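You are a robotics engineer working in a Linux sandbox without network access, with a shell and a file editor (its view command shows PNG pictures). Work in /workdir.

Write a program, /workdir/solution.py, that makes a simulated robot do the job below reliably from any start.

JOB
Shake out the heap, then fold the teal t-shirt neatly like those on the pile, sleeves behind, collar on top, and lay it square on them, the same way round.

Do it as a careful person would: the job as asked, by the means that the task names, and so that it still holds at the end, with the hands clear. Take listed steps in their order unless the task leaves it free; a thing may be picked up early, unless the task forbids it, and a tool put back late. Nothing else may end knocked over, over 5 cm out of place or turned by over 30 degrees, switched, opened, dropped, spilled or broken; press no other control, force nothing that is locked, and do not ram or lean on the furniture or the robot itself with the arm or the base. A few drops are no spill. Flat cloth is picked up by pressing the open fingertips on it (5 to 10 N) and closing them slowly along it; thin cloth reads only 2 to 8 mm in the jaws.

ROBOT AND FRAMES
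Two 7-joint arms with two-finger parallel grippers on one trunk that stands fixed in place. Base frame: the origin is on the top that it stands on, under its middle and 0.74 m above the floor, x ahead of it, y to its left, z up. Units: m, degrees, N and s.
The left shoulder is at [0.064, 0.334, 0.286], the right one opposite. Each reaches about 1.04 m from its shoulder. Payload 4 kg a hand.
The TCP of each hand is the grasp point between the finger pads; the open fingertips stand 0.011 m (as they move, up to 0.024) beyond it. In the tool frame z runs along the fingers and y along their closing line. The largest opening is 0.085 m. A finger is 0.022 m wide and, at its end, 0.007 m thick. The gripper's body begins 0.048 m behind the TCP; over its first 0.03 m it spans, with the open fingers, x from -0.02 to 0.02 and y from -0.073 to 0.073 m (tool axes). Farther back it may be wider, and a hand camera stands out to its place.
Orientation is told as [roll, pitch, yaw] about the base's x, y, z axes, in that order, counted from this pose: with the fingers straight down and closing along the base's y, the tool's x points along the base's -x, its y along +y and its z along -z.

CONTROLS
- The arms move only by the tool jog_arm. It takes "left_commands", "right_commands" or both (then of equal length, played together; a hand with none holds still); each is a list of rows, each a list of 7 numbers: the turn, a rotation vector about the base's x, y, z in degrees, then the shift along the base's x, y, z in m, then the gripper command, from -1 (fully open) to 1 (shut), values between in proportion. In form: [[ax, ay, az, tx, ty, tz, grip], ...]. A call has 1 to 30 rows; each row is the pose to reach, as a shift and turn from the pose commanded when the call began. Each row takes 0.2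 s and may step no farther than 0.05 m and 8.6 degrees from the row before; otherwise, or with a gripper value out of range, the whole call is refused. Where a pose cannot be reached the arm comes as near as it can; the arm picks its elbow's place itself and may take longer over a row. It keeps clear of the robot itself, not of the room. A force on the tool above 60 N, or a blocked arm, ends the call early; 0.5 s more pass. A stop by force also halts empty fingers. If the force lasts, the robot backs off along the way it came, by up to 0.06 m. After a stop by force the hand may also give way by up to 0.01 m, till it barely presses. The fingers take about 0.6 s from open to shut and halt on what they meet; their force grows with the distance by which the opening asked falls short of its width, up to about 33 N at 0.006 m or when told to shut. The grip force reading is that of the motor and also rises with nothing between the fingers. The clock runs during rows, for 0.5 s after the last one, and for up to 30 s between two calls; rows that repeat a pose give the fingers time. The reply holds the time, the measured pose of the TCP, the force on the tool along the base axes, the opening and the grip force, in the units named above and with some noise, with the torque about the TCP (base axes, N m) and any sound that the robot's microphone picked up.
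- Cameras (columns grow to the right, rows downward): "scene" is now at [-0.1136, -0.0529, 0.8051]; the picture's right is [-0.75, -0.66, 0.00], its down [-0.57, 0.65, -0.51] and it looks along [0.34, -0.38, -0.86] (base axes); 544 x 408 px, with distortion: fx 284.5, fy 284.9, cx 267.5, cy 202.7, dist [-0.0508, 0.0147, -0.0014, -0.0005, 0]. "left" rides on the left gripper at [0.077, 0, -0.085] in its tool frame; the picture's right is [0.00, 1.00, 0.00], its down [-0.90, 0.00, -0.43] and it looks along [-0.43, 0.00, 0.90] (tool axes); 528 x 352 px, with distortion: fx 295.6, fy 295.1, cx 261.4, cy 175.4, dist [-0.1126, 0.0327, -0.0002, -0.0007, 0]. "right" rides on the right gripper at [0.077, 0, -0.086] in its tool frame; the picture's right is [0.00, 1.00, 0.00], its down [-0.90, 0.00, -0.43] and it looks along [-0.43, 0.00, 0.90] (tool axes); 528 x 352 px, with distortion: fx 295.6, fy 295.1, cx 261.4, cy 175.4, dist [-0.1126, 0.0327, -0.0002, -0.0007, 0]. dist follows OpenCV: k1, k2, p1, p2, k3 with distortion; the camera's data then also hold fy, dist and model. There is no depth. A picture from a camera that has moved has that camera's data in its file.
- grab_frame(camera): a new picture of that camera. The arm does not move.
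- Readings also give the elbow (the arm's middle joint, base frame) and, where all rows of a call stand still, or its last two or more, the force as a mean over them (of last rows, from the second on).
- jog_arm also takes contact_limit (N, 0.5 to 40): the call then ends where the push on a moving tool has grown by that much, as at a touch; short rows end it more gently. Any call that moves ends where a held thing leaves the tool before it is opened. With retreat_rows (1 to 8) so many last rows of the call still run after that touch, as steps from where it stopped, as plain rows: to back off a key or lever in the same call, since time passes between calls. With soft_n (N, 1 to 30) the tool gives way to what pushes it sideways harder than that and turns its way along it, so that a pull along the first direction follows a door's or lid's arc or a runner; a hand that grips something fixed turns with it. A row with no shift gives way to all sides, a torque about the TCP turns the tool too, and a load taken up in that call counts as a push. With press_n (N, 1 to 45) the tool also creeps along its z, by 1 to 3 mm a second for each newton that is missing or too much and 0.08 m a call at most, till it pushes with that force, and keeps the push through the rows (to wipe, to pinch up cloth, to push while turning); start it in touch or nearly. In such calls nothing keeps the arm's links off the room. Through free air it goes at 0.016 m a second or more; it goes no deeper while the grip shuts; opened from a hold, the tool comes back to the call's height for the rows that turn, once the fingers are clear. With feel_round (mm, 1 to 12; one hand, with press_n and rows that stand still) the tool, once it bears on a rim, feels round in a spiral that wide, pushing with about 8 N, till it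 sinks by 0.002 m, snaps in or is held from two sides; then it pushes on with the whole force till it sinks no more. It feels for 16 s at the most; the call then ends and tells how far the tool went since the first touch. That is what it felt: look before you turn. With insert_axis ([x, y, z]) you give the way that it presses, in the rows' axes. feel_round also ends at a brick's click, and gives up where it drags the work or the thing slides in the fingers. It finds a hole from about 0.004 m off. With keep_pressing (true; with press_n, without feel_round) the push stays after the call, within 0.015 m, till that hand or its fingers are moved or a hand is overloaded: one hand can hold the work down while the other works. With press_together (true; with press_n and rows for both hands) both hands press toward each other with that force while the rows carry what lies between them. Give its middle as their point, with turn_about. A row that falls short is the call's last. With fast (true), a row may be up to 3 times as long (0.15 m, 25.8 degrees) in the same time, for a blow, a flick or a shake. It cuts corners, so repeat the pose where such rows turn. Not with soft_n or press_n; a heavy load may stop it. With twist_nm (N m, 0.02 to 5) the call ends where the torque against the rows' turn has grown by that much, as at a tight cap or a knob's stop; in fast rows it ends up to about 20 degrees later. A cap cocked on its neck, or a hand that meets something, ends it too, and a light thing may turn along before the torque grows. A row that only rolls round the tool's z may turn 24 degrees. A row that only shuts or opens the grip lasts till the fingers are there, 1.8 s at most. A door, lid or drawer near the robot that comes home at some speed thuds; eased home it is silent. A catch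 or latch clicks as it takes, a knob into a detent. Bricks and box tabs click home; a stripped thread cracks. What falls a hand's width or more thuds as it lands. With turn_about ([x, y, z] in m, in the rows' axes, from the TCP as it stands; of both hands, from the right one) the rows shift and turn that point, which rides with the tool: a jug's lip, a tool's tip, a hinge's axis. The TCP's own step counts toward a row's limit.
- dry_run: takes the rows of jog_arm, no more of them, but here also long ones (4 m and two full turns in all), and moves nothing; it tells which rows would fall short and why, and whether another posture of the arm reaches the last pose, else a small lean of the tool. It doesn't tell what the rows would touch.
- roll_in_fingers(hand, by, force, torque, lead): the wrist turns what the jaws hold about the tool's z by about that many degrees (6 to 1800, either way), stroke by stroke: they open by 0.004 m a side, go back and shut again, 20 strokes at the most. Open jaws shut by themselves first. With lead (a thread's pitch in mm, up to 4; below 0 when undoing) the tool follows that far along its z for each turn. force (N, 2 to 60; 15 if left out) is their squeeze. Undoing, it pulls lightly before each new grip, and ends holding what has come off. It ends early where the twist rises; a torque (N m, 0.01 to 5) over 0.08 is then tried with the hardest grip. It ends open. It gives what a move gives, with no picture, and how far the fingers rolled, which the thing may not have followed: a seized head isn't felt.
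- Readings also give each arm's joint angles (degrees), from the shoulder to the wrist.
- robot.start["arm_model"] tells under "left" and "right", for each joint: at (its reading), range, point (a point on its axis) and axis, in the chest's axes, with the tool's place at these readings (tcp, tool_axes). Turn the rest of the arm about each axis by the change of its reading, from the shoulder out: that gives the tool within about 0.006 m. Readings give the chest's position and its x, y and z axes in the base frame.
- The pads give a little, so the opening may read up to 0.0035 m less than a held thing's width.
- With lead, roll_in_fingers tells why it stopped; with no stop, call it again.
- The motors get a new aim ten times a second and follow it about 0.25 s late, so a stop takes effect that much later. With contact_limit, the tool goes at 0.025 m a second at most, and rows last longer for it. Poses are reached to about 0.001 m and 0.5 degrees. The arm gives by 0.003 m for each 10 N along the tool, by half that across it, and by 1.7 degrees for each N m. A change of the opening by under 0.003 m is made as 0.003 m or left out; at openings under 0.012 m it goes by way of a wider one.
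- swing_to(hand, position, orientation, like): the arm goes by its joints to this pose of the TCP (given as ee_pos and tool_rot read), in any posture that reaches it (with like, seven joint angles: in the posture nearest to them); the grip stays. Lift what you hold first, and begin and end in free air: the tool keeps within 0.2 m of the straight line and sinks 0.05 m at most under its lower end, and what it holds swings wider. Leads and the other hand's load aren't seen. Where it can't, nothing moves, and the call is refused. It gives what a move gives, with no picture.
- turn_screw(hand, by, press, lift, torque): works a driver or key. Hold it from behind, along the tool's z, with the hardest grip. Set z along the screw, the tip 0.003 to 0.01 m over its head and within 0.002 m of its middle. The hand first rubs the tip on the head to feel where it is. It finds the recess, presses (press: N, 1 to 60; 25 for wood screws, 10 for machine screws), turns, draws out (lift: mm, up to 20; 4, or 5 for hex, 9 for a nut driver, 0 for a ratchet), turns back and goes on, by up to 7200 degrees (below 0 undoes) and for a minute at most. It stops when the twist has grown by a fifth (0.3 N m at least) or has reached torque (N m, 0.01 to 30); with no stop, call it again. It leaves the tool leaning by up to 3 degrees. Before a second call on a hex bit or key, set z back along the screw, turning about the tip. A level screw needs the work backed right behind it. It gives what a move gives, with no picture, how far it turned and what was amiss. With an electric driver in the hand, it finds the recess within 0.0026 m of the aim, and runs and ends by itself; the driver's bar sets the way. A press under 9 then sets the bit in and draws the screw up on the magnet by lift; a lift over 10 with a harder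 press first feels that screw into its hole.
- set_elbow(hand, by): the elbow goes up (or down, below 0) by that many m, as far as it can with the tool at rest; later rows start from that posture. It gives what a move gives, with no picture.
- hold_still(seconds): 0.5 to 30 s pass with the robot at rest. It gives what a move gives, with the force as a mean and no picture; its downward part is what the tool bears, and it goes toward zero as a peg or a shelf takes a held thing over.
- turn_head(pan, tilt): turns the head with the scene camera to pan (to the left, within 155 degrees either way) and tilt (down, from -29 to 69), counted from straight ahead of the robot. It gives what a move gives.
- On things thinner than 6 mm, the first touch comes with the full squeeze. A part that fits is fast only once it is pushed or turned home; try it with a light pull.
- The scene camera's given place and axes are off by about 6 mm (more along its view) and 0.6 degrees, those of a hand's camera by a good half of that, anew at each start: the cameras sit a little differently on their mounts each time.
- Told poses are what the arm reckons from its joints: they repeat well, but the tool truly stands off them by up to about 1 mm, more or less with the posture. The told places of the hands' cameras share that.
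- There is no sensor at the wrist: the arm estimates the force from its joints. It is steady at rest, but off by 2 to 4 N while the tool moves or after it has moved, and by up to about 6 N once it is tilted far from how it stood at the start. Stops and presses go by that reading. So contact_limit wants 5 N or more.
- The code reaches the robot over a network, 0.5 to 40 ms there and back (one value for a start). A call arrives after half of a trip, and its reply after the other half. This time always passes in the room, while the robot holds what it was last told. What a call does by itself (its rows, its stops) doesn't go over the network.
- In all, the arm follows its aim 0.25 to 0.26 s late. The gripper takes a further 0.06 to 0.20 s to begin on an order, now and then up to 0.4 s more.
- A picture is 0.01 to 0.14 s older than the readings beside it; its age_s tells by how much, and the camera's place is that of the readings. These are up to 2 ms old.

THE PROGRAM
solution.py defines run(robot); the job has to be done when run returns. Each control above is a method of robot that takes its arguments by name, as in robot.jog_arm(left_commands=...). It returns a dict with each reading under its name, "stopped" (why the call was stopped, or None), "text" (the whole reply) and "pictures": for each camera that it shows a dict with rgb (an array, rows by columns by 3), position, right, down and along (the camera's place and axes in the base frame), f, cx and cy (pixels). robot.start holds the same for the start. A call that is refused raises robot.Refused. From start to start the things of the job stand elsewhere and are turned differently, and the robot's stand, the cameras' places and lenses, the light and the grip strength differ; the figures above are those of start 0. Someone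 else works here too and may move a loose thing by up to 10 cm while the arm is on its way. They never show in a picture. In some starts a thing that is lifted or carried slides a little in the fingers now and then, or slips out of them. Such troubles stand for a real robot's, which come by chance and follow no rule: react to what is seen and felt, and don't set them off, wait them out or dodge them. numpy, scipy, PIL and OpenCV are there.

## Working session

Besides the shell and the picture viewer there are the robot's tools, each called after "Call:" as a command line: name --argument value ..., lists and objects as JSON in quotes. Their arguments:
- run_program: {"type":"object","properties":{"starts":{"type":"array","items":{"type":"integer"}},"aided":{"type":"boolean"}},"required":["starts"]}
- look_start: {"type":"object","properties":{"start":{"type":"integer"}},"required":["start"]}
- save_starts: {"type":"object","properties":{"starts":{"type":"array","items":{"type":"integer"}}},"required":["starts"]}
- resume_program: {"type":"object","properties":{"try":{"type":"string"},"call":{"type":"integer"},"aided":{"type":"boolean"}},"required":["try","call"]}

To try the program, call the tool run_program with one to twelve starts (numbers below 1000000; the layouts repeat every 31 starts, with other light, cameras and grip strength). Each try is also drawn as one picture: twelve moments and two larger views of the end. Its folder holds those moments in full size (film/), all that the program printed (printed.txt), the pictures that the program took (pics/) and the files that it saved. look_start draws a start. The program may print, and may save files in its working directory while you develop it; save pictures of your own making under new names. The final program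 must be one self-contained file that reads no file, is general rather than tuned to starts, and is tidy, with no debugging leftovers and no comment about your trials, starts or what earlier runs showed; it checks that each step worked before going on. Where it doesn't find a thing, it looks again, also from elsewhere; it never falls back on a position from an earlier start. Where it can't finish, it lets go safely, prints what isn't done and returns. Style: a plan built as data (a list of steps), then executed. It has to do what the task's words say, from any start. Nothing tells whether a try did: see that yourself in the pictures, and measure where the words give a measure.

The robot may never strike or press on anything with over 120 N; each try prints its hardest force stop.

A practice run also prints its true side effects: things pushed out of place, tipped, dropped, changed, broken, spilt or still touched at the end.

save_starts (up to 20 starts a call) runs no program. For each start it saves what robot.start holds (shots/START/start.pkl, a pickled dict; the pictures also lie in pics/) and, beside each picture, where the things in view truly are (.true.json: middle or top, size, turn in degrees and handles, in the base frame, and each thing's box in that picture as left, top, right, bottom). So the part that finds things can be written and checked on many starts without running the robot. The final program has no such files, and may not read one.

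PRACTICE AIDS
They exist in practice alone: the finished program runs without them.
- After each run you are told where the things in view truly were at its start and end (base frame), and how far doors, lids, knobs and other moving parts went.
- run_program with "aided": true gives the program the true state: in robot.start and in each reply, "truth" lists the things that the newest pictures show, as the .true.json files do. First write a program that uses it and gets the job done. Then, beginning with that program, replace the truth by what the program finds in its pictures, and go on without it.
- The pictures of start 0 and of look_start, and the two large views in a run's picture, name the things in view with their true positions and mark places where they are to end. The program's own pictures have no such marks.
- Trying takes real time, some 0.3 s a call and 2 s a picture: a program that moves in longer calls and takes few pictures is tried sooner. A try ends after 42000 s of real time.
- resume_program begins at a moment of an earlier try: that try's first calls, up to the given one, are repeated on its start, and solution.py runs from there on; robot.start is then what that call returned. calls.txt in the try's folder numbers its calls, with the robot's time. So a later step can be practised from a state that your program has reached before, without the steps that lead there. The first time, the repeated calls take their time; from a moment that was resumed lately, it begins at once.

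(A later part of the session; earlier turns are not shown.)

Call:
run_program --starts '[36,39,44,48,58,31,60,45,32,34,47,42]' --aided true

```text
start 36: the program ran to its end; ended at 397 s after 154 calls; force stops 0; side effects: none; picture: runs/016_start36/film.png
truly, at the start (base frame, m): teal t-shirt middle [0.587, 0.054, 0.031], its own corners (two of the hem, then the upper outer ends) [[0.573, 0.13, 0.001], [0.589, 0.059, 0.002], [0.491, -0.006, 0.001], [0.657, 0.114, 0.001]], the middle of its top edge [0.571, -0.033, 0.005], 21% lying open; folded teal t-shirt middle [0.596, -0.239, 0.031], turned 180.0 degrees; folded teal t-shirt middle [0.586, -0.238, 0.01], turned 177.0 degrees
truly, at the end (base frame, m): teal t-shirt middle [0.372, 0.114, 0.005], its own corners (two of the hem, then the upper outer ends) [[0.566, 0.285, 0.012], [0.6, 0.017, 0.011], [0.311, -0.13, 0.006], [0.268, 0.33, 0.008]], the middle of its top edge [0.188, 0.101, 0.002], 89% lying open
Giving up, as the shirt doesn't lie flat. Not done: see that it lies flat; fold one side and its sleeve onto the back; fold the other side onto the back; fold it in half, collar on top; lay it square on the pile; see that it lies square on the pile

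start 39: the program ran to its end; ended at 193 s after 83 calls; force stops 0; side effects: none; picture: runs/016_start39/film.png
truly, at the start (base frame, m): teal t-shirt middle [0.497, 0.089, 0.031], its own corners (two of the hem, then the upper outer ends) [[0.483, 0.166, 0.001], [0.499, 0.095, 0.002], [0.401, 0.029, 0.001], [0.567, 0.15, 0.001]], the middle of its top edge [0.481, 0.002, 0.005], 20% lying open; folded teal t-shirt middle [0.472, -0.235, 0.031], turned 179.0 degrees; folded teal t-shirt middle [0.462, -0.233, 0.01], turned 176.0 degrees
truly, at the end (base frame, m): teal t-shirt middle [0.281, 0.084, 0.005], its own corners (two of the hem, then the upper outer ends) [[0.439, 0.305, 0.013], [0.544, 0.009, 0.013], [0.237, -0.145, 0.003], [0.121, 0.237, 0.008]], the middle of its top edge [0.095, 0.012, 0.003], 93% lying open; folded teal t-shirt middle [0.472, -0.235, 0.031], turned 179.0 degrees; folded teal t-shirt middle [0.462, -0.233, 0.01], turned 176.0 degrees
Giving up, as the arms are in each other's way. Not done: fold one side and its sleeve onto the back; fold the other side onto the back; fold it in half, collar on top; lay it square on the pile; see that it lies square on the pile

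start 44: the program ran to its end; ended at 258 s after 97 calls; force stops 0; side effects: none; picture: runs/016_start44/film.png
truly, at the start (base frame, m): teal t-shirt middle [0.509, 0.074, 0.031], its own corners (two of the hem, then the upper outer ends) [[0.5, 0.151, 0.001], [0.511, 0.079, 0.002], [0.409, 0.02, 0.001], [0.583, 0.13, 0.001]], the middle of its top edge [0.488, -0.012, 0.005], 20% lying open; folded teal t-shirt middle [0.578, -0.238, 0.031], turned -179.0 degrees; folded teal t-shirt middle [0.569, -0.237, 0.01], turned 178.0 degrees
truly, at the end (base frame, m): teal t-shirt middle [0.572, -0.27, 0.059], its own corners (two of the hem, then the upper outer ends) [[0.628, -0.333, 0.058], [0.515, -0.299, 0.043], [0.47, -0.364, 0.004], [0.584, -0.285, 0.068]], the middle of its top edge [0.546, -0.349, 0.043], 29% lying open; folded teal t-shirt middle [0.578, -0.238, 0.031], turned -179.0 degrees; folded teal t-shirt middle [0.569, -0.237, 0.01], turned 178.0 degrees

start 48: the program ran to its end; ended at 293 s after 104 calls; force stops 0; side effects: none; picture: runs/016_start48/film.png
truly, at the start (base frame, m): teal t-shirt middle [0.523, 0.077, 0.031], its own corners (two of the hem, then the upper outer ends) [[0.525, 0.155, 0.001], [0.526, 0.082, 0.002], [0.416, 0.038, 0.001], [0.604, 0.122, 0.001]], the middle of its top edge [0.489, -0.004, 0.005], 20% lying open; folded teal t-shirt middle [0.503, -0.241, 0.031], turned 176.0 degrees; folded teal t-shirt middle [0.49, -0.239, 0.01], turned 173.0 degrees
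truly, at the end (base frame, m): teal t-shirt middle [0.501, -0.228, 0.065], its own corners (two of the hem, then the upper outer ends) [[0.558, -0.324, 0.05], [0.456, -0.287, 0.044], [0.511, -0.239, 0.054], [0.476, -0.227, 0.077]], the middle of its top edge [0.495, -0.329, 0.067], 22% lying open; folded teal t-shirt middle [0.503, -0.241, 0.031], turned 176.0 degrees; folded teal t-shirt middle [0.49, -0.239, 0.01], turned 173.0 degrees

start 58: the program ran to its end; ended at 276 s after 99 calls; force stops 0; side effects: none; picture: runs/016_start58/film.png
truly, at the start (base frame, m): teal t-shirt middle [0.618, 0.065, 0.031], its own corners (two of the hem, then the upper outer ends) [[0.608, 0.142, 0.001], [0.62, 0.07, 0.002], [0.519, 0.01, 0.001], [0.692, 0.122, 0.001]], the middle of its top edge [0.597, -0.021, 0.005], 20% lying open; folded teal t-shirt middle [0.538, -0.21, 0.031], turned -172.0 degrees; folded teal t-shirt middle [0.535, -0.212, 0.01], turned -175.0 degrees
truly, at the end (base frame, m): teal t-shirt middle [0.536, -0.223, 0.063], its own corners (two of the hem, then the upper outer ends) [[0.585, -0.274, 0.043], [0.465, -0.295, 0.043], [0.51, -0.291, 0.043], [0.534, -0.286, 0.048]], the middle of its top edge [0.55, -0.292, 0.043], 25% lying open; folded teal t-shirt middle [0.538, -0.21, 0.031], turned -172.0 degrees; folded teal t-shirt middle [0.535, -0.212, 0.01], turned -175.0 degrees

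start 31: the program ran to its end; ended at 265 s after 97 calls; force stops 0; side effects: none; picture: runs/016_start31/film.png
truly, at the start (base frame, m): teal t-shirt middle [0.439, -0.367, 0.031], its own corners (two of the hem, then the upper outer ends) [[0.467, -0.294, 0.001], [0.444, -0.363, 0.002], [0.326, -0.368, 0.001], [0.531, -0.352, 0.001]], the middle of its top edge [0.38, -0.432, 0.005], 21% lying open; folded teal t-shirt middle [0.241, -0.564, 0.031], turned 128.0 degrees; folded teal t-shirt middle [0.233, -0.552, 0.01], turned 125.0 degrees
truly, at the end (base frame, m): teal t-shirt middle [0.226, -0.575, 0.067], its own corners (two of the hem, then the upper outer ends) [[0.202, -0.624, 0.05], [0.177, -0.583, 0.048], [0.185, -0.616, 0.043], [0.209, -0.605, 0.069]], the middle of its top edge [0.169, -0.641, 0.049], 21% lying open; folded teal t-shirt middle [0.241, -0.564, 0.031], turned 128.0 degrees; folded teal t-shirt middle [0.233, -0.552, 0.01], turned 125.0 degrees

start 60: the program ran to its end; ended at 273 s after 99 calls; force stops 0; side effects: none; picture: runs/016_start60/film.png
truly, at the start (base frame, m): teal t-shirt middle [0.423, -0.352, 0.031], its own corners (two of the hem, then the upper outer ends) [[0.486, -0.305, 0.001], [0.429, -0.351, 0.002], [0.327, -0.293, 0.001], [0.509, -0.387, 0.001]], the middle of its top edge [0.339, -0.376, 0.005], 21% lying open; folded teal t-shirt middle [0.217, -0.526, 0.031], turned 137.0 degrees; folded teal t-shirt middle [0.212, -0.52, 0.01], turned 134.0 degrees
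truly, at the end (base frame, m): teal t-shirt middle [0.195, -0.543, 0.06], its own corners (two of the hem, then the upper outer ends) [[0.221, -0.638, 0.043], [0.135, -0.592, 0.049], [0.065, -0.547, 0.005], [0.17, -0.545, 0.069]], the middle of its top edge [0.152, -0.614, 0.043], 26% lying open; folded teal t-shirt middle [0.217, -0.526, 0.031], turned 137.0 degrees; folded teal t-shirt middle [0.212, -0.52, 0.01], turned 134.0 degrees

start 45: the program ran to its end; ended at 263 s after 101 calls; force stops 0; side effects: none; picture: runs/016_start45/film.png
truly, at the start (base frame, m): teal t-shirt middle [0.206, 0.43, 0.031], its own corners (two of the hem, then the upper outer ends) [[0.128, 0.426, 0.001], [0.201, 0.433, 0.002], [0.253, 0.327, 0.001], [0.154, 0.507, 0.001]], the middle of its top edge [0.29, 0.403, 0.005], 20% lying open; folded teal t-shirt middle [0.476, 0.386, 0.031], turned -91.0 degrees; folded teal t-shirt middle [0.474, 0.376, 0.01], turned -93.0 degrees; green rinsing cup middle [0.45, -0.285, 0.03], turned -90.0 degrees; red class paint pot middle [0.38, -0.292, 0.022], turned -90.0 degrees; white class paint pot middle [0.32, -0.292, 0.022], turned -90.0 degrees; black class paint pot middle [0.26, -0.292, 0.022], turned -90.0 degrees; blue class paint pot middle [0.2, -0.292, 0.022], turned -90.0 degrees
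truly, at the end (base frame, m): teal t-shirt middle [0.488, 0.379, 0.059], its own corners (two of the hem, then the upper outer ends) [[0.55, 0.398, 0.043], [0.55, 0.339, 0.043], [0.586, 0.3, 0.02], [0.567, 0.391, 0.042]], the middle of its top edge [0.584, 0.372, 0.043], 28% lying open; green rinsing cup middle [0.45, -0.285, 0.03], turned -90.0 degrees; red class paint pot middle [0.38, -0.292, 0.022], turned -90.0 degrees; white class paint pot middle [0.32, -0.292, 0.022], turned -90.0 degrees; class tray middle [0.445, -0.462, 0.01], turned -90.0 degrees; folded teal t-shirt middle [0.476, 0.386, 0.031], turned -91.0 degrees; black class paint pot middle [0.26, -0.292, 0.022], turned -90.0 degrees; folded teal t-shirt middle [0.474, 0.376, 0.01], turned -93.0 degrees; blue class paint pot middle [0.2, -0.292, 0.022], turned -90.0 degrees; yellow class paint pot middle [0.14, -0.292, 0.022], turned -90.0 degrees

start 32: the program ran to its end; ended at 221 s after 99 calls; force stops 0; side effects: none; picture: runs/016_start32/film.png
truly, at the start (base frame, m): teal t-shirt middle [0.184, 0.133, 0.031], its own corners (two of the hem, then the upper outer ends) [[0.118, 0.176, 0.001], [0.181, 0.139, 0.002], [0.162, 0.022, 0.001], [0.188, 0.226, 0.001]], the middle of its top edge [0.236, 0.062, 0.005], 20% lying open; folded teal t-shirt middle [0.359, -0.109, 0.031], turned -137.0 degrees; folded teal t-shirt middle [0.35, -0.116, 0.01], turned -140.0 degrees
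truly, at the end (base frame, m): teal t-shirt middle [0.307, -0.076, 0.027], its own corners (two of the hem, then the upper outer ends) [[0.517, -0.174, 0.022], [0.394, -0.304, 0.002], [0.225, -0.035, 0.014], [0.292, 0.003, 0.035]], the middle of its top edge [0.188, 0.06, 0.004], 58% lying open; folded teal t-shirt middle [0.35, -0.116, 0.01], turned -140.0 degrees
Giving up, as the left hand caught no cloth. Not done: fold it in half, collar on top; lay it square on the pile; see that it lies square on the pile

start 34: the program ran to its end; ended at 254 s after 98 calls; force stops 0; side effects: none; picture: runs/016_start34/film.png
truly, at the start (base frame, m): teal t-shirt middle [0.18, 0.149, 0.031], its own corners (two of the hem, then the upper outer ends) [[0.12, 0.198, 0.001], [0.178, 0.155, 0.002], [0.147, 0.041, 0.001], [0.194, 0.241, 0.001]], the middle of its top edge [0.225, 0.073, 0.005], 20% lying open; folded teal t-shirt middle [0.32, -0.06, 0.031], turned -126.0 degrees; folded teal t-shirt middle [0.32, -0.063, 0.01], turned -129.0 degrees
truly, at the end (base frame, m): teal t-shirt middle [0.317, -0.03, 0.023], its own corners (two of the hem, then the upper outer ends) [[0.065, -0.055, 0.006], [0.213, 0.199, 0.003], [0.419, 0.11, -0.005], [0.295, -0.269, 0.002]], the middle of its top edge [0.455, -0.08, 0.017], 73% lying open; folded teal t-shirt middle [0.312, -0.068, 0.01], turned -133.0 degrees
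Giving up, as the shirt doesn't lie flat. Not done: see that it lies flat; fold one side and its sleeve onto the back; fold the other side onto the back; fold it in half, collar on top; lay it square on the pile; see that it lies square on the pile

start 47: the program ran to its end; ended at 241 s after 88 calls; force stops 0; side effects: none; picture: runs/016_start47/film.png
truly, at the start (base frame, m): teal t-shirt middle [0.142, 0.108, 0.031], its own corners (two of the hem, then the upper outer ends) [[0.086, 0.162, 0.001], [0.141, 0.114, 0.002], [0.099, 0.003, 0.001], [0.164, 0.198, 0.001]], the middle of its top edge [0.179, 0.028, 0.005], 20% lying open; folded teal t-shirt middle [0.372, -0.097, 0.031], turned -142.0 degrees; folded teal t-shirt middle [0.36, -0.106, 0.01], turned -145.0 degrees
truly, at the end (base frame, m): teal t-shirt middle [0.332, -0.035, 0.017], its own corners (two of the hem, then the upper outer ends) [[0.572, -0.133, 0.004], [0.346, -0.294, 0.007], [0.147, -0.007, 0.018], [0.423, 0.113, -0.016]], the middle of its top edge [0.218, 0.12, 0.002], 80% lying open
Giving up, as the left hand caught no cloth. Not done: fold one side and its sleeve onto the back; fold the other side onto the back; fold it in half, collar on top; lay it square on the pile; see that it lies square on the pile

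start 42: the program ran to its end; ended at 202 s after 78 calls; force stops 0; side effects: none; picture: runs/016_start42/film.png
truly, at the start (base frame, m): teal t-shirt middle [0.201, 0.138, 0.031], its own corners (two of the hem, then the upper outer ends) [[0.15, 0.197, 0.001], [0.2, 0.144, 0.002], [0.147, 0.038, 0.001], [0.232, 0.225, 0.001]], the middle of its top edge [0.23, 0.055, 0.005], 20% lying open; folded teal t-shirt middle [0.323, -0.145, 0.031], turned -135.0 degrees; folded teal t-shirt middle [0.315, -0.15, 0.01], turned -137.0 degrees
truly, at the end (base frame, m): teal t-shirt middle [0.3, -0.121, 0.034], its own corners (two of the hem, then the upper outer ends) [[0.449, -0.302, -0.017], [0.374, -0.068, 0.028], [0.107, -0.175, 0.004], [0.447, -0.005, 0.005]], the middle of its top edge [0.207, -0.014, 0.002], 45% lying open; folded teal t-shirt middle [0.322, -0.145, 0.031], turned -134.0 degrees; folded teal t-shirt middle [0.316, -0.15, 0.01], turned -137.0 degrees
Giving up, as the hem doesn't lie out straight. Not done: lay the shirt out face down; see that it lies flat; fold one side and its sleeve onto the back; fold the other side onto the back; fold it in half, collar on top; lay it square on the pile; see that it lies square on the pile
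```

```bash
cd /workdir && cat dev/sheet.py | head -40; python3 dev/sheet.py 016 44 48 58 31 60 45 skip=3 n=7 size=230 crop=65; cd runs; for s in 36 39 44 48 58 31 60 45 32 34 47 42; do echo "== $s"; grep -E "REFUSED|STOP|NOTE|TROUBLE|Error|elbow|taut" 016_start$s/log.txt | cut -c1-170; done
```

```text
"""sheet.py RUN start... : one row per start with its top views (cropped)"""
import sys,glob,cv2,numpy as np
run=sys.argv[1]; opts=dict(a.split('=') for a in sys.argv[2:] if '=' in a); starts=[a for a in sys.argv[2:] if '=' not in a]
skip=int(opts.get('skip',3)); n=int(opts.get('n',7)); size=int(opts.get('size',230)); crop=int(opts.get('crop',65))
rows=[]
for s in starts:
    fs=sorted(glob.glob(f'/workdir/runs/{run}_start{s}/v*.png'))[skip:]
    if 'only' in opts: fs=[f for f in fs if any(k in f.split('/')[-1] for k in opts['only'].split(','))]
    ims=[]
    for f in fs[:n]:
        im=cv2.imread(f); im=cv2.resize(im[crop:-crop,crop:-crop],(size,size),interpolation=cv2.INTER_AREA if size<im.shape[0]-2*crop else cv2.INTER_CUBIC)
        cv2.putText(im,s+':'+f.split('/')[-1][1:-4],(2,12),0,0.42,(0,0,255),1); ims.append(im)
    rows.append(np.hstack(ims+[np.zeros((size,size,3),np.uint8)]*(n-len(ims))))
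cv2.imwrite('/workdir/pics/v.png',np.vstack(rows))
== 36
  79.0   760    STOP jog_arm stopped in row 3 (right hand): the force on the tool changed by as much as was asked; the commanded pose now lies on the
  79.0   760    taut 0.411 l w0.0051 g43 z0.352 F[0.3, -2.1, -0.5] r w0.0045 g42 z0.351 F[-1.0, 1.8, -0.1]
 129.8  1663    STOP jog_arm stopped in row 1 (right hand): the force on the tool changed by as much as was asked; the commanded pose now lies on the
 129.8  1663    taut 0.293 l w0.0040 g11 z0.475 F[1.4, -1.1, 0.9] r w0.0035 g12 z0.475 F[-2.1, 0.7, -0.8]
 276.1  2653    NOTE left hand out of reach, approached as far as the arm can: row 1 (row 1: the arm would meet the other arm; short by 0.005 m and 2.0 degrees)
 276.1  2653    NOTE right hand out of reach, approached as far as the arm can: row 1 (row 1: the arm would meet the other arm; short by 0.006 m and 3.0 degrees)
 276.1  2654    REFUSED jog_arm None 0 the robot refused a move (row 1 steps farther than a row can; nothing moved)
 276.1  2654 TROUBLE the robot refused a move (row 1 steps farther than a row can; nothing moved) -> None l w0.0040 g42 z0.311 F[3.7, 1.1, 0.2] r w0.0040 g43 z0.311 F[-4.
 278.1  2675    REFUSED swing_to left [0.44, 0.33, 0.27] the robot refused a move (it found no way there; nothing moved)
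 291.9  2693 TROUBLE I can't make out the shirt's sides -> shake l w0.0851 g0 z0.275 F[0.9, -0.6, 0.1] r w0.0851 g0 z0.270 F[-0.5, 0.5, -2.3]
 324.7  3025    STOP jog_arm stopped in row 1 (right hand): the force on the tool changed by as much as was asked; the commanded pose now lies on the
 324.7  3025    taut 0.263 l w0.0064 g12 z0.354 F[1.1, -1.8, 0.7] r w0.0056 g27 z0.352 F[-1.6, 1.1, -1.4]
 371.4  3379    STOP jog_arm stopped in row 1 (right hand): the force on the tool changed by as much as was asked; the commanded pose now lies on the
 371.4  3379    taut 0.303 l w0.0019 g43 z0.473 F[1.1, -3.8, 0.2] r w0.0048 g12 z0.474 F[-2.5, 2.3, -0.8]
 395.6  3498 TROUBLE the shirt doesn't lie flat -> spread l w0.0851 g0 z0.270 F[-0.5, -1.2, 2.3] r w0.0848 g0 z0.395 F[0.0, -1.5, 0.2]
== 39
  72.2   513    STOP jog_arm stopped in row 3 (right hand): the force on the tool changed by as much as was asked; the commanded pose now lies on the
  72.2   513    taut 0.431 l w0.0043 g21 z0.351 F[-1.1, -1.4, 1.2] r w0.0047 g13 z0.351 F[1.0, 2.2, -0.9]
 105.1   926    elbow off left 0.148 twist -14 [0.1, -23.2, -26.9, 89.9, -11.1, 110.7, 43.6]
 106.3   952    set_elbow left 0.113 [11.3, -21.3, -22.9, 89.8, -8.7, 109.7, 36.9]
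 109.7  1025    STOP jog_arm stopped in row 1 (left hand): the force on the tool changed by as much as was asked; the commanded pose now lies on the 
 109.7  1025    taut 0.303 l w0.0031 g22 z0.472 F[1.3, -3.5, 0.3] r w0.0025 g22 z0.471 F[-1.3, 3.7, -1.2]
 142.7  1230    STOP jog_arm stopped in row 1 (right hand): the arm was blocked (hand on the other arm); the commanded pose is now the measured one
 142.7  1230 TROUBLE a move was stopped (stopped in row 1 (right hand): the arm was blocked (hand on the other arm); the commanded pose is now the measured one) -> None l
 157.1  1242    REFUSED swing_to right [0.113, 0.245, 0.17] the robot refused a move (it found no way there; nothing moved)
 162.3  1246    REFUSED swing_to right [0.113, 0.245, 0.17] the robot refused a move (it found no way there; nothing moved)
 166.5  1250    REFUSED swing_to right [0.113, 0.245, 0.17] the robot refused a move (it found no way there; nothing moved)
 171.8  1254    REFUSED swing_to right [0.113, 0.245, 0.17] the robot refused a move (it found no way there; nothing moved)
 171.8  1254 TROUBLE the arms are in each other's way -> None l w0.0453 g0 z0.170 F[0.7, 2.0, -0.1] r w0.0853 g0 z0.270 F[-0.3, 2.0, 0.1]
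 178.0  1260    REFUSED swing_to right [0.114, 0.244, 0.17] the robot refused a move (it found no way there; nothing moved)
 182.9  1264    REFUSED swing_to right [0.114, 0.244, 0.17] the robot refused a move (it found no way there; nothing moved)
 187.1  1267    REFUSED swing_to right [0.114, 0.244, 0.17] the robot refused a move (it found no way there; nothing moved)
 191.6  1270    REFUSED swing_to right [0.114, 0.244, 0.17] the robot refused a move (it found no way there; nothing moved)
 191.6  1270 TROUBLE the arms are in each other's way -> None l w0.0453 g0 z0.170 F[-0.4, 2.5, 1.2] r w0.0853 g0 z0.270 F[-0.1, -0.2, 0.0]
== 44
  70.7   516    STOP jog_arm stopped in row 3 (left hand): the force on the tool changed by as much as was asked; the commanded pose now lies on the 
  70.7   516    taut 0.43 l w0.0039 g28 z0.351 F[1.0, -2.2, -0.9] r w0.0044 g24 z0.351 F[-0.8, 1.4, 0.3]
 110.6   988    STOP jog_arm stopped in row 1 (right hand): the force on the tool changed by as much as was asked; the commanded pose now lies on the
 110.6   988    taut 0.297 l w0.0029 g28 z0.472 F[2.3, -1.4, -1.1] r w0.0029 g28 z0.473 F[-1.9, 1.4, -0.7]
 152.3  1373    elbow off right 0.137 twist -2 [-20.2, 26.4, -58.4, 124.9, -12.6, 34.8, -1.7]
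== 48
  80.8   957    STOP jog_arm stopped in row 4 (right hand): the force on the tool changed by as much as was asked; the commanded pose now lies on the
  80.8   957    taut 0.437 l w0.0068 g13 z0.353 F[-2.1, -3.2, 0.8] r w0.0040 g11 z0.354 F[1.7, 3.2, 1.8]
 120.2  1376    STOP jog_arm stopped in row 1 (left hand): the force on the tool changed by as much as was asked; the commanded pose now lies on the 
 120.2  1376    taut 0.295 l w0.0029 g42 z0.473 F[0.2, -4.6, -0.8] r w0.0023 g41 z0.473 F[0.7, 1.4, 1.5]
 144.8  1552    REFUSED swing_to right [0.138, 0.248, 0.17] the robot refused a move (it found no way there; nothing moved)
 149.8  1557    REFUSED swing_to right [0.138, 0.248, 0.17] the robot refused a move (it found no way there; nothing moved)
== 58
  77.5   793    STOP jog_arm stopped in row 4 (left hand): the force on the tool changed by as much as was asked; the commanded pose now lies on the 
  77.5   793    taut 0.434 l w0.0047 g32 z0.352 F[-1.7, -1.1, -0.3] r w0.0035 g32 z0.351 F[-0.2, 2.3, -0.7]
 120.4  1243    STOP jog_arm stopped in row 1 (left hand): the force on the tool changed by as much as was asked; the commanded pose now lies on the 
 120.4  1243    taut 0.29 l w0.0032 g32 z0.472 F[0.5, -0.9, 0.2] r w0.0015 g32 z0.472 F[-1.4, 1.8, 0.4]
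== 31
  74.1   571    STOP jog_arm stopped in row 4 (left hand): the force on the tool changed by as much as was asked; the commanded pose now lies on the 
  74.1   571    taut 0.438 l w0.0027 g26 z0.349 F[1.5, -3.5, -0.8] r w0.0053 g18 z0.350 F[-1.1, 3.2, -0.4]
 113.1  1064    STOP jog_arm stopped in row 1 (left hand): the force on the tool changed by as much as was asked; the commanded pose now lies on the 
 113.1  1064    taut 0.29 l w0.0035 g26 z0.468 F[-0.7, -2.5, -3.0] r w0.0025 g26 z0.472 F[0.9, 2.3, 0.8]
== 60
  78.1   774    STOP jog_arm stopped in row 4 (right hand): the force on the tool changed by as much as was asked; the commanded pose now lies on the
  78.1   774    taut 0.434 l w0.0037 g31 z0.353 F[0.9, -2.0, 0.3] r w0.0044 g31 z0.353 F[-2.1, 0.9, 1.5]
 124.0  1391    STOP jog_arm stopped in row 1 (right hand): the force on the tool changed by as much as was asked; the commanded pose now lies on the
 124.0  1391    taut 0.291 l w0.0031 g31 z0.469 F[-2.6, 0.2, -0.5] r w0.0024 g7 z0.475 F[-0.2, 2.5, 1.1]
 194.6  1997    elbow off left 0.13 twist 3 [-7.4, 26.1, -55.5, 123.5, -13.8, 35.3, -0.9]
 256.2  2449    elbow off right 0.196 twist 17 [34.7, -29.6, 33.6, 122.9, 17.0, 94.4, -17.8]
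 263.2  2521    elbow off right 0.158 twist -58 [144.3, -34.9, 120.5, 112.7, 40.1, 94.2, -86.7]
== 45
  79.7   601    STOP jog_arm stopped in row 3 (right hand): the force on the tool changed by as much as was asked; the commanded pose now lies on the
  79.7   601    taut 0.408 l w0.0077 g12 z0.352 F[0.9, -4.6, 0.9] r w0.0048 g14 z0.350 F[-0.6, 2.3, -0.9]
 120.4  1090    STOP jog_arm stopped in row 1 (right hand): the force on the tool changed by as much as was asked; the commanded pose now lies on the
 120.4  1090    taut 0.296 l w0.0031 g21 z0.473 F[-0.2, -5.4, 0.3] r w0.0031 g21 z0.473 F[-2.2, 3.8, 0.6]
== 32
  70.6   537    STOP jog_arm stopped in row 4 (left hand): the force on the tool changed by as much as was asked; the commanded pose now lies on the 
  70.6   537    taut 0.439 l w0.0057 g22 z0.352 F[4.4, -0.3, -1.2] r w0.0030 g30 z0.352 F[-4.4, 1.7, -0.3]
  79.3   801    elbow off right 0.15 twist -17 [-61.2, 27.1, -64.7, 121.3, -4.9, 32.8, -21.5]
 111.3  1080    STOP jog_arm stopped in row 1 (left hand): the force on the tool changed by as much as was asked; the commanded pose now lies on the 
 111.3  1080    taut 0.287 l w0.0030 g30 z0.473 F[-2.6, -0.5, -0.7] r w0.0030 g30 z0.472 F[2.3, 3.4, 0.4]
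 199.5  1728 TROUBLE the left hand caught no cloth -> None l w0.0000 g24 z0.057 F[0.2, 0.8, 0.2] r w0.0000 g25 z0.064 F[-0.7, 0.9, 0.2]
 209.2  1797 TROUBLE the left hand caught no cloth -> None l w0.0000 g24 z0.058 F[-0.4, 1.0, 0.2] r w0.0000 g24 z0.060 F[0.1, 0.7, 1.5]
 219.2  1853 TROUBLE the left hand caught no cloth -> None l w0.0000 g21 z0.057 F[1.2, 0.5, -0.2] r w0.0000 g24 z0.061 F[-0.9, 1.0, 0.2]
== 34
  57.9   548    STOP jog_arm stopped in row 3 (left hand): the force on the tool changed by as much as was asked; the commanded pose now lies on the 
  57.9   548    taut 0.418 l w0.0048 g34 z0.353 F[1.5, -2.8, -0.5] r w0.0043 g35 z0.351 F[-0.3, 1.1, -0.8]
  83.9   858    REFUSED swing_to right [0.122, 0.03, 0.17] the robot refused a move (it found no way there; nothing moved)
 110.2   958 TROUBLE the left hand caught no cloth -> None l w0.0000 g28 z0.038 F[0.2, -2.3, 0.7] r w0.0036 g30 z0.027 F[1.5, 0.7, 6.8]
 147.1  1119 TROUBLE the right hand caught no cloth -> None l w0.0029 g35 z0.024 F[-1.8, -1.0, 7.8] r w0.0000 g28 z0.059 F[1.4, 0.0, 0.5]
 191.4  1785    STOP jog_arm stopped in row 2 (right hand): the force on the tool changed by as much as was asked; the commanded pose now lies on the
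 191.4  1785    taut 0.492 l w0.0043 g36 z0.356 F[1.2, -2.4, -0.2] r w0.0067 g17 z0.354 F[-1.3, 2.5, -2.2]
 234.8  2240    STOP jog_arm stopped in row 2 (right hand): the force on the tool changed by as much as was asked; the commanded pose now lies on the
 234.8  2240    taut 0.332 l w0.0029 g35 z0.470 F[-1.5, -2.7, -0.3] r w0.0031 g26 z0.471 F[3.4, 2.0, -1.9]
 252.5  2419 TROUBLE the shirt doesn't lie flat -> spread l w0.0295 g0 z0.271 F[0.2, -0.5, 0.3] r w0.0852 g0 z0.455 F[0.8, -0.7, -1.3]
== 47
  65.9    89    STOP jog_arm stopped in row 5 (left hand): the arm was blocked (arm near the other arm); the commanded pose is now the measured one
  65.9    89    elbow off left 0.21 twist 90 [125.6, 39.1, 72.4, 127.7, -55.3, 58.2, -31.5]
  65.9    89    elbow off right 0.292 twist -37 [46.7, 72.5, -84.3, 81.6, 71.6, 87.5, -83.5]
  65.9    89 TROUBLE a move was stopped (stopped in row 5 (left hand): the arm was blocked (arm near the other arm); the commanded pose is now the measured one) -> None l
  67.8    91    elbow off left 0.252 twist 108 [163.5, 36.4, 100.7, 134.0, -46.9, 44.8, -47.6]
  67.8    91    elbow off right 0.352 twist -27 [30.8, 72.6, -97.3, 91.6, 68.5, 75.1, -80.6]
 109.7   602    STOP jog_arm stopped in row 3 (left hand): the force on the tool changed by as much as was asked; the commanded pose now lies on the 
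 109.7   602    taut 0.412 l w0.0048 g43 z0.353 F[0.6, -3.9, 0.8] r w0.0032 g43 z0.352 F[0.4, 5.5, 0.5]
 151.7  1251    STOP jog_arm stopped in row 2 (right hand): the force on the tool changed by as much as was asked; the commanded pose now lies on the
 151.7  1251    taut 0.301 l w0.0016 g43 z0.473 F[-2.5, 0.1, 1.1] r w0.0016 g43 z0.473 F[2.7, 1.3, 2.1]
 202.6  1621 TROUBLE the left hand caught no cloth -> None l w0.0000 g31 z0.022 F[0.0, 0.1, 1.4] r w0.0024 g43 z0.026 F[-1.2, -0.1, 8.1]
 238.3  1764 TROUBLE the left hand caught no cloth -> None l w0.0000 g35 z0.025 F[0.6, -0.3, 1.4] r w0.0024 g43 z0.026 F[-1.1, -1.2, 8.1]
== 42
  73.2   940    STOP jog_arm stopped in row 4 (left hand): the force on the tool changed by as much as was asked; the commanded pose now lies on the 
  73.2   940    taut 0.46 l w0.0032 g10 z0.353 F[2.9, -0.8, -2.2] r w0.0040 g30 z0.352 F[-1.4, 1.5, -2.2]
 112.0  1419    STOP jog_arm stopped in row 1 (right hand): the force on the tool changed by as much as was asked; the commanded pose now lies on the
 112.0  1419    taut 0.292 l w0.0032 g39 z0.472 F[-3.3, -0.6, -0.8] r w0.0023 g39 z0.470 F[0.2, 3.3, -0.3]
 146.9  1639 TROUBLE the shirt doesn't lie flat -> spread l w0.0851 g0 z0.456 F[0.6, 1.3, -1.4] r w0.0848 g0 z0.270 F[0.2, 1.8, -0.7]
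 157.8  1649 TROUBLE the hem doesn't lie out straight -> shake l w0.0851 g0 z0.270 F[-1.1, 1.3, -0.6] r w0.0848 g0 z0.451 F[-0.6, 2.0, -3.9]
 181.6  1899    STOP jog_arm stopped in row 2 (right hand): the force on the tool changed by as much as was asked; the commanded pose now lies on the
 181.6  1899    taut 0.498 l w0.0040 g32 z0.351 F[0.7, 0.3, -1.1] r w0.0036 g39 z0.350 F[0.4, 1.9, -1.6]
 200.8  2117 TROUBLE the hem doesn't lie out straight -> shake l w0.0301 g0 z0.270 F[0.6, 0.2, -0.9] r w0.0851 g0 z0.395 F[-0.2, 0.9, -2.9]
```

View /workdir/pics/v.png

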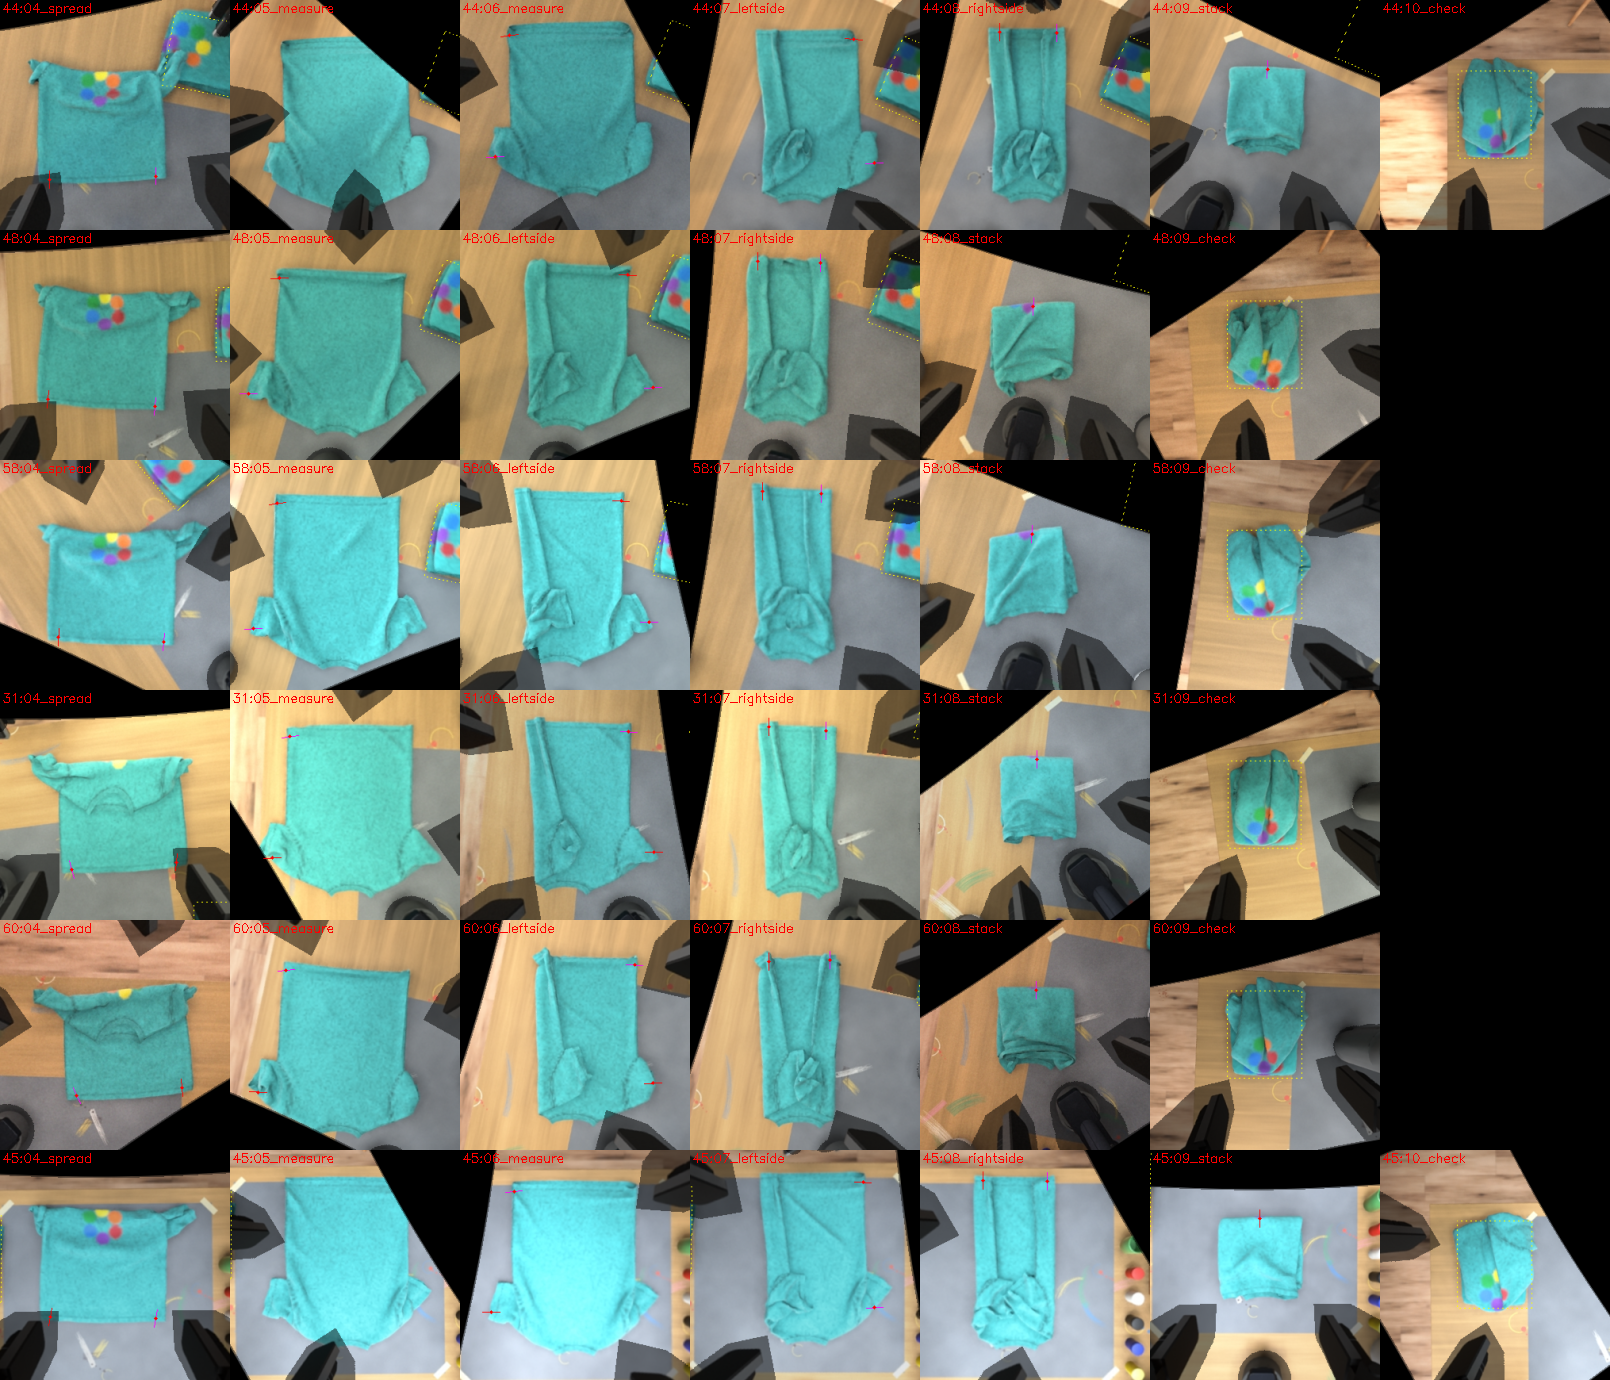

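```bash
cd /workdir/runs && ls 016_start58/film 016_start58/pics | head -80; sed -n '/STEP half/,$p' 016_start58/log.txt | cut -c1-260;  sed -n '/STEP half/,$p' 016_start48/log.txt | cut -c1-260; tail -22 016_start58/calls.txt | cut -c1-200
```

```text
016_start58/film:
00_0s.png
01_16s.png
02_26s.png
03_58s.png
04_78s.png
05_92s.png
06_119s.png
07_137s.png
08_166s.png
09_204s.png
10_231s.png
11_276s.png

016_start58/pics:
000_left.json
000_left.png
000_right.json
000_right.png
000_scene.json
000_scene.png
005_scene.json
005_scene.png
009_left.json
009_left.png
012_left.json
012_left.png
016_left.json
016_left.png
020_left.json
020_left.png
025_left.json
025_left.png
028_right.json
028_right.png
044_right.json
044_right.png
050_left.json
050_left.png
052_right.json
052_right.png
065_left.json
065_left.png
070_right.json
070_right.png
072_left.json
072_left.png
081_left.json
081_left.png
086_right.json
086_right.png
088_left.json
088_left.png
096_right.json
096_right.png
101_left.json
101_left.png
104_right.json
104_right.png
113_right.json
113_right.png
118_right.json
118_right.png
126_right.json
126_right.png
 197.5  1744 STEP half
 197.5  1744    outline s -0.0 0.455 len 0.438 0.03:-97/82 0.06:-99/100 0.12:-93/89 0.18:-93/95 0.24:-96/94 0.30:-95/95 0.36:-94/96 0.40:-97/97
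 197.5  1744    route 11.7 l at [0.526, 0.242] yaw 110 lean 6/30 r at [0.568, 0.099] yaw -70 lean 0/16
 214.8  1758    fingers l w0.0848 g0 z0.170 F[-1.8, 1.2, 0.6] r w0.0853 g0 z0.170 F[-0.6, -0.5, 0.9]
 214.8  1759    shift left 0.011
 215.6  1760    fingers l w0.0848 g0 z0.170 F[-1.7, 1.2, 0.6] r w0.0853 g0 z0.170 F[-0.7, -0.5, 0.9]
 215.6  1761    shift right 0.014
 223.3  1926    fingers l w0.0060 g5 z0.028 F[-0.7, 0.1, 7.0] r w0.0040 g31 z0.027 F[-0.6, 0.0, 6.9]
 225.5  1979    fingers l w0.0045 g32 z0.029 F[-0.1, 0.3, 2.6] r w0.0040 g32 z0.027 F[-0.6, -0.1, 7.0]
 231.5  2127 STEP stack
 243.2  2178    fingers l w0.0220 g0 z0.270 F[-0.5, -0.6, -0.3] r w0.0853 g0 z0.335 F[-0.6, -0.3, -1.0]
 243.2  2179    truth own [[0.079, 0.104, 0.002], [0.154, -0.015, 0.009], [0.218, 0.051, 0.007], [0.248, 0.044, 0.007]] neck [0.16, 0.018, 0.002] top 0.042 open 0.32 corners [[0.23, -0.068, 0.01], [0.37, 0.029, 0.024], [0.282, 0.19, 0.015], [0.067, 0.121, 0.00
 243.2  2179    look v08_stack.png right eye [0.234, 0.057, 0.44]
 243.2  2179    outline s -0.002 0.253 len 0.438 0.03:nan/110 0.06:-97/109 0.12:-115/107 0.18:-101/105 0.24:-79/nan 0.30:nan/nan 0.36:nan/nan 0.40:nan/nan
 243.2  2179    route 0.0 r at [0.329, 0.099] yaw 468 lean 0/40
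 254.1  2188    fingers l w0.0220 g0 z0.270 F[0.2, -0.1, 0.6] r w0.0853 g0 z0.170 F[-1.4, -0.1, 0.2]
 254.1  2188    shift right 0.011
 258.3  2258    fingers l w0.0220 g0 z0.270 F[0.3, -0.1, 0.6] r w0.0032 g32 z0.029 F[0.3, -0.1, 6.5]
 271.5  2461 STEP check
 275.8  2464    fingers l w0.0220 g0 z0.270 F[0.2, 0.2, 0.7] r w0.0853 g0 z0.335 F[-0.7, -0.2, -1.0]
 275.8  2465    truth own [[0.585, -0.274, 0.043], [0.465, -0.295, 0.043], [0.51, -0.291, 0.043], [0.534, -0.286, 0.048]] neck [0.55, -0.292, 0.043] top 0.1 open 0.25 corners [[0.496, -0.337, 0.065], [0.64, -0.294, 0.054], [0.568, -0.11, 0.056], [0.458, -0.149
 275.8  2465    look v09_check.png right eye [0.535, -0.204, 0.441]
 275.8  2465 END
 216.6  1899 STEP half
 216.6  1899    outline s 0.0 0.424 len 0.417 0.03:-97/100 0.06:-100/104 0.12:-100/101 0.18:-101/98 0.24:-101/99 0.30:-102/102 0.36:-100/104 0.40:-95/100
 216.6  1899    route 6.4 l at [0.482, 0.185] yaw 105 lean 0/35 r at [0.522, 0.032] yaw -75 lean 0/11
 234.2  1913    fingers l w0.0852 g0 z0.170 F[-1.2, 0.2, 1.3] r w0.0848 g0 z0.171 F[0.1, -0.4, 1.9]
 234.2  1913    shift left 0.008
 234.9  1914    fingers l w0.0852 g0 z0.170 F[-1.1, 0.4, 1.2] r w0.0848 g0 z0.171 F[0.3, -0.3, 1.8]
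 234.9  1915    shift right 0.014
 238.4  1982    fingers l w0.0056 g42 z0.029 F[-2.1, -2.4, 7.8] r w0.0036 g42 z0.032 F[-0.8, -2.6, 8.4]
 243.9  2114 STEP stack
 254.8  2123    fingers l w0.0220 g0 z0.270 F[-1.4, -1.1, 0.9] r w0.0852 g0 z0.335 F[2.0, -0.6, 1.7]
 254.8  2123    truth own [[0.073, 0.043, 0.015], [0.145, -0.034, 0.027], [0.193, 0.045, 0.021], [0.216, 0.014, 0.012]] neck [0.121, 0.016, 0.002] top 0.042 open 0.29 corners [[0.147, -0.071, 0.028], [0.328, -0.04, 0.022], [0.265, 0.156, 0.015], [0.06, 0.055, 
 254.8  2123    look v08_stack.png right eye [0.201, 0.027, 0.44]
 254.8  2123    outline s -0.0 0.238 len 0.417 0.03:nan/87 0.06:-101/96 0.12:-103/105 0.18:-104/103 0.24:-99/nan 0.30:nan/nan 0.36:nan/nan 0.40:nan/nan
 254.8  2123    route 0.1 r at [0.294, 0.055] yaw 464 lean 30/40
 263.2  2130    swing_to right 0.04 [41.1, 45.3, -12.6, 73.5, -8.8, 86.2, 54.5]
 263.9  2131    fingers l w0.0220 g0 z0.269 F[-1.3, -1.1, 1.0] r w0.0852 g0 z0.170 F[1.8, -1.5, 2.1]
 263.9  2131    shift right 0.009
 271.2  2277    fingers l w0.0220 g0 z0.270 F[-1.4, -1.1, 1.1] r w0.0048 g11 z0.030 F[2.5, 0.0, 5.7]
 273.5  2330    fingers l w0.0220 g0 z0.270 F[-1.4, -1.0, 1.1] r w0.0040 g42 z0.032 F[1.2, -2.8, 2.7]
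 288.1  2565 STEP check
 292.9  2569    fingers l w0.0220 g0 z0.270 F[-1.3, -1.0, 1.0] r w0.0852 g0 z0.336 F[0.7, -1.0, 3.7]
 292.9  2570    truth own [[0.558, -0.324, 0.05], [0.456, -0.287, 0.044], [0.511, -0.239, 0.054], [0.476, -0.227, 0.077]] neck [0.495, -0.329, 0.067] top 0.112 open 0.22 corners [[0.581, -0.318, 0.058], [0.597, -0.191, 0.066], [0.425, -0.147, 0.047], [0.431, -
 292.9  2570    look v09_check.png right eye [0.498, -0.237, 0.441]
 292.9  2570 END
78 214.9 s grab_frame
79 215.6 s jog_arm
80 215.7 s grab_frame
81 217.2 s jog_arm
82 223.3 s jog_arm
83 225.5 s jog_arm
84 231.5 s jog_arm
85 239.0 s swing_to
86 241.9 s swing_to
87 243.2 s jog_arm
88 243.3 s grab_frame
89 245.7 s swing_to
90 253.3 s swing_to
91 254.1 s jog_arm
92 254.1 s grab_frame
93 255.4 s jog_arm
94 258.3 s jog_arm
95 264.8 s jog_arm
96 271.5 s jog_arm
97 274.4 s swing_to
98 275.8 s jog_arm
99 275.8 s grab_frame
```

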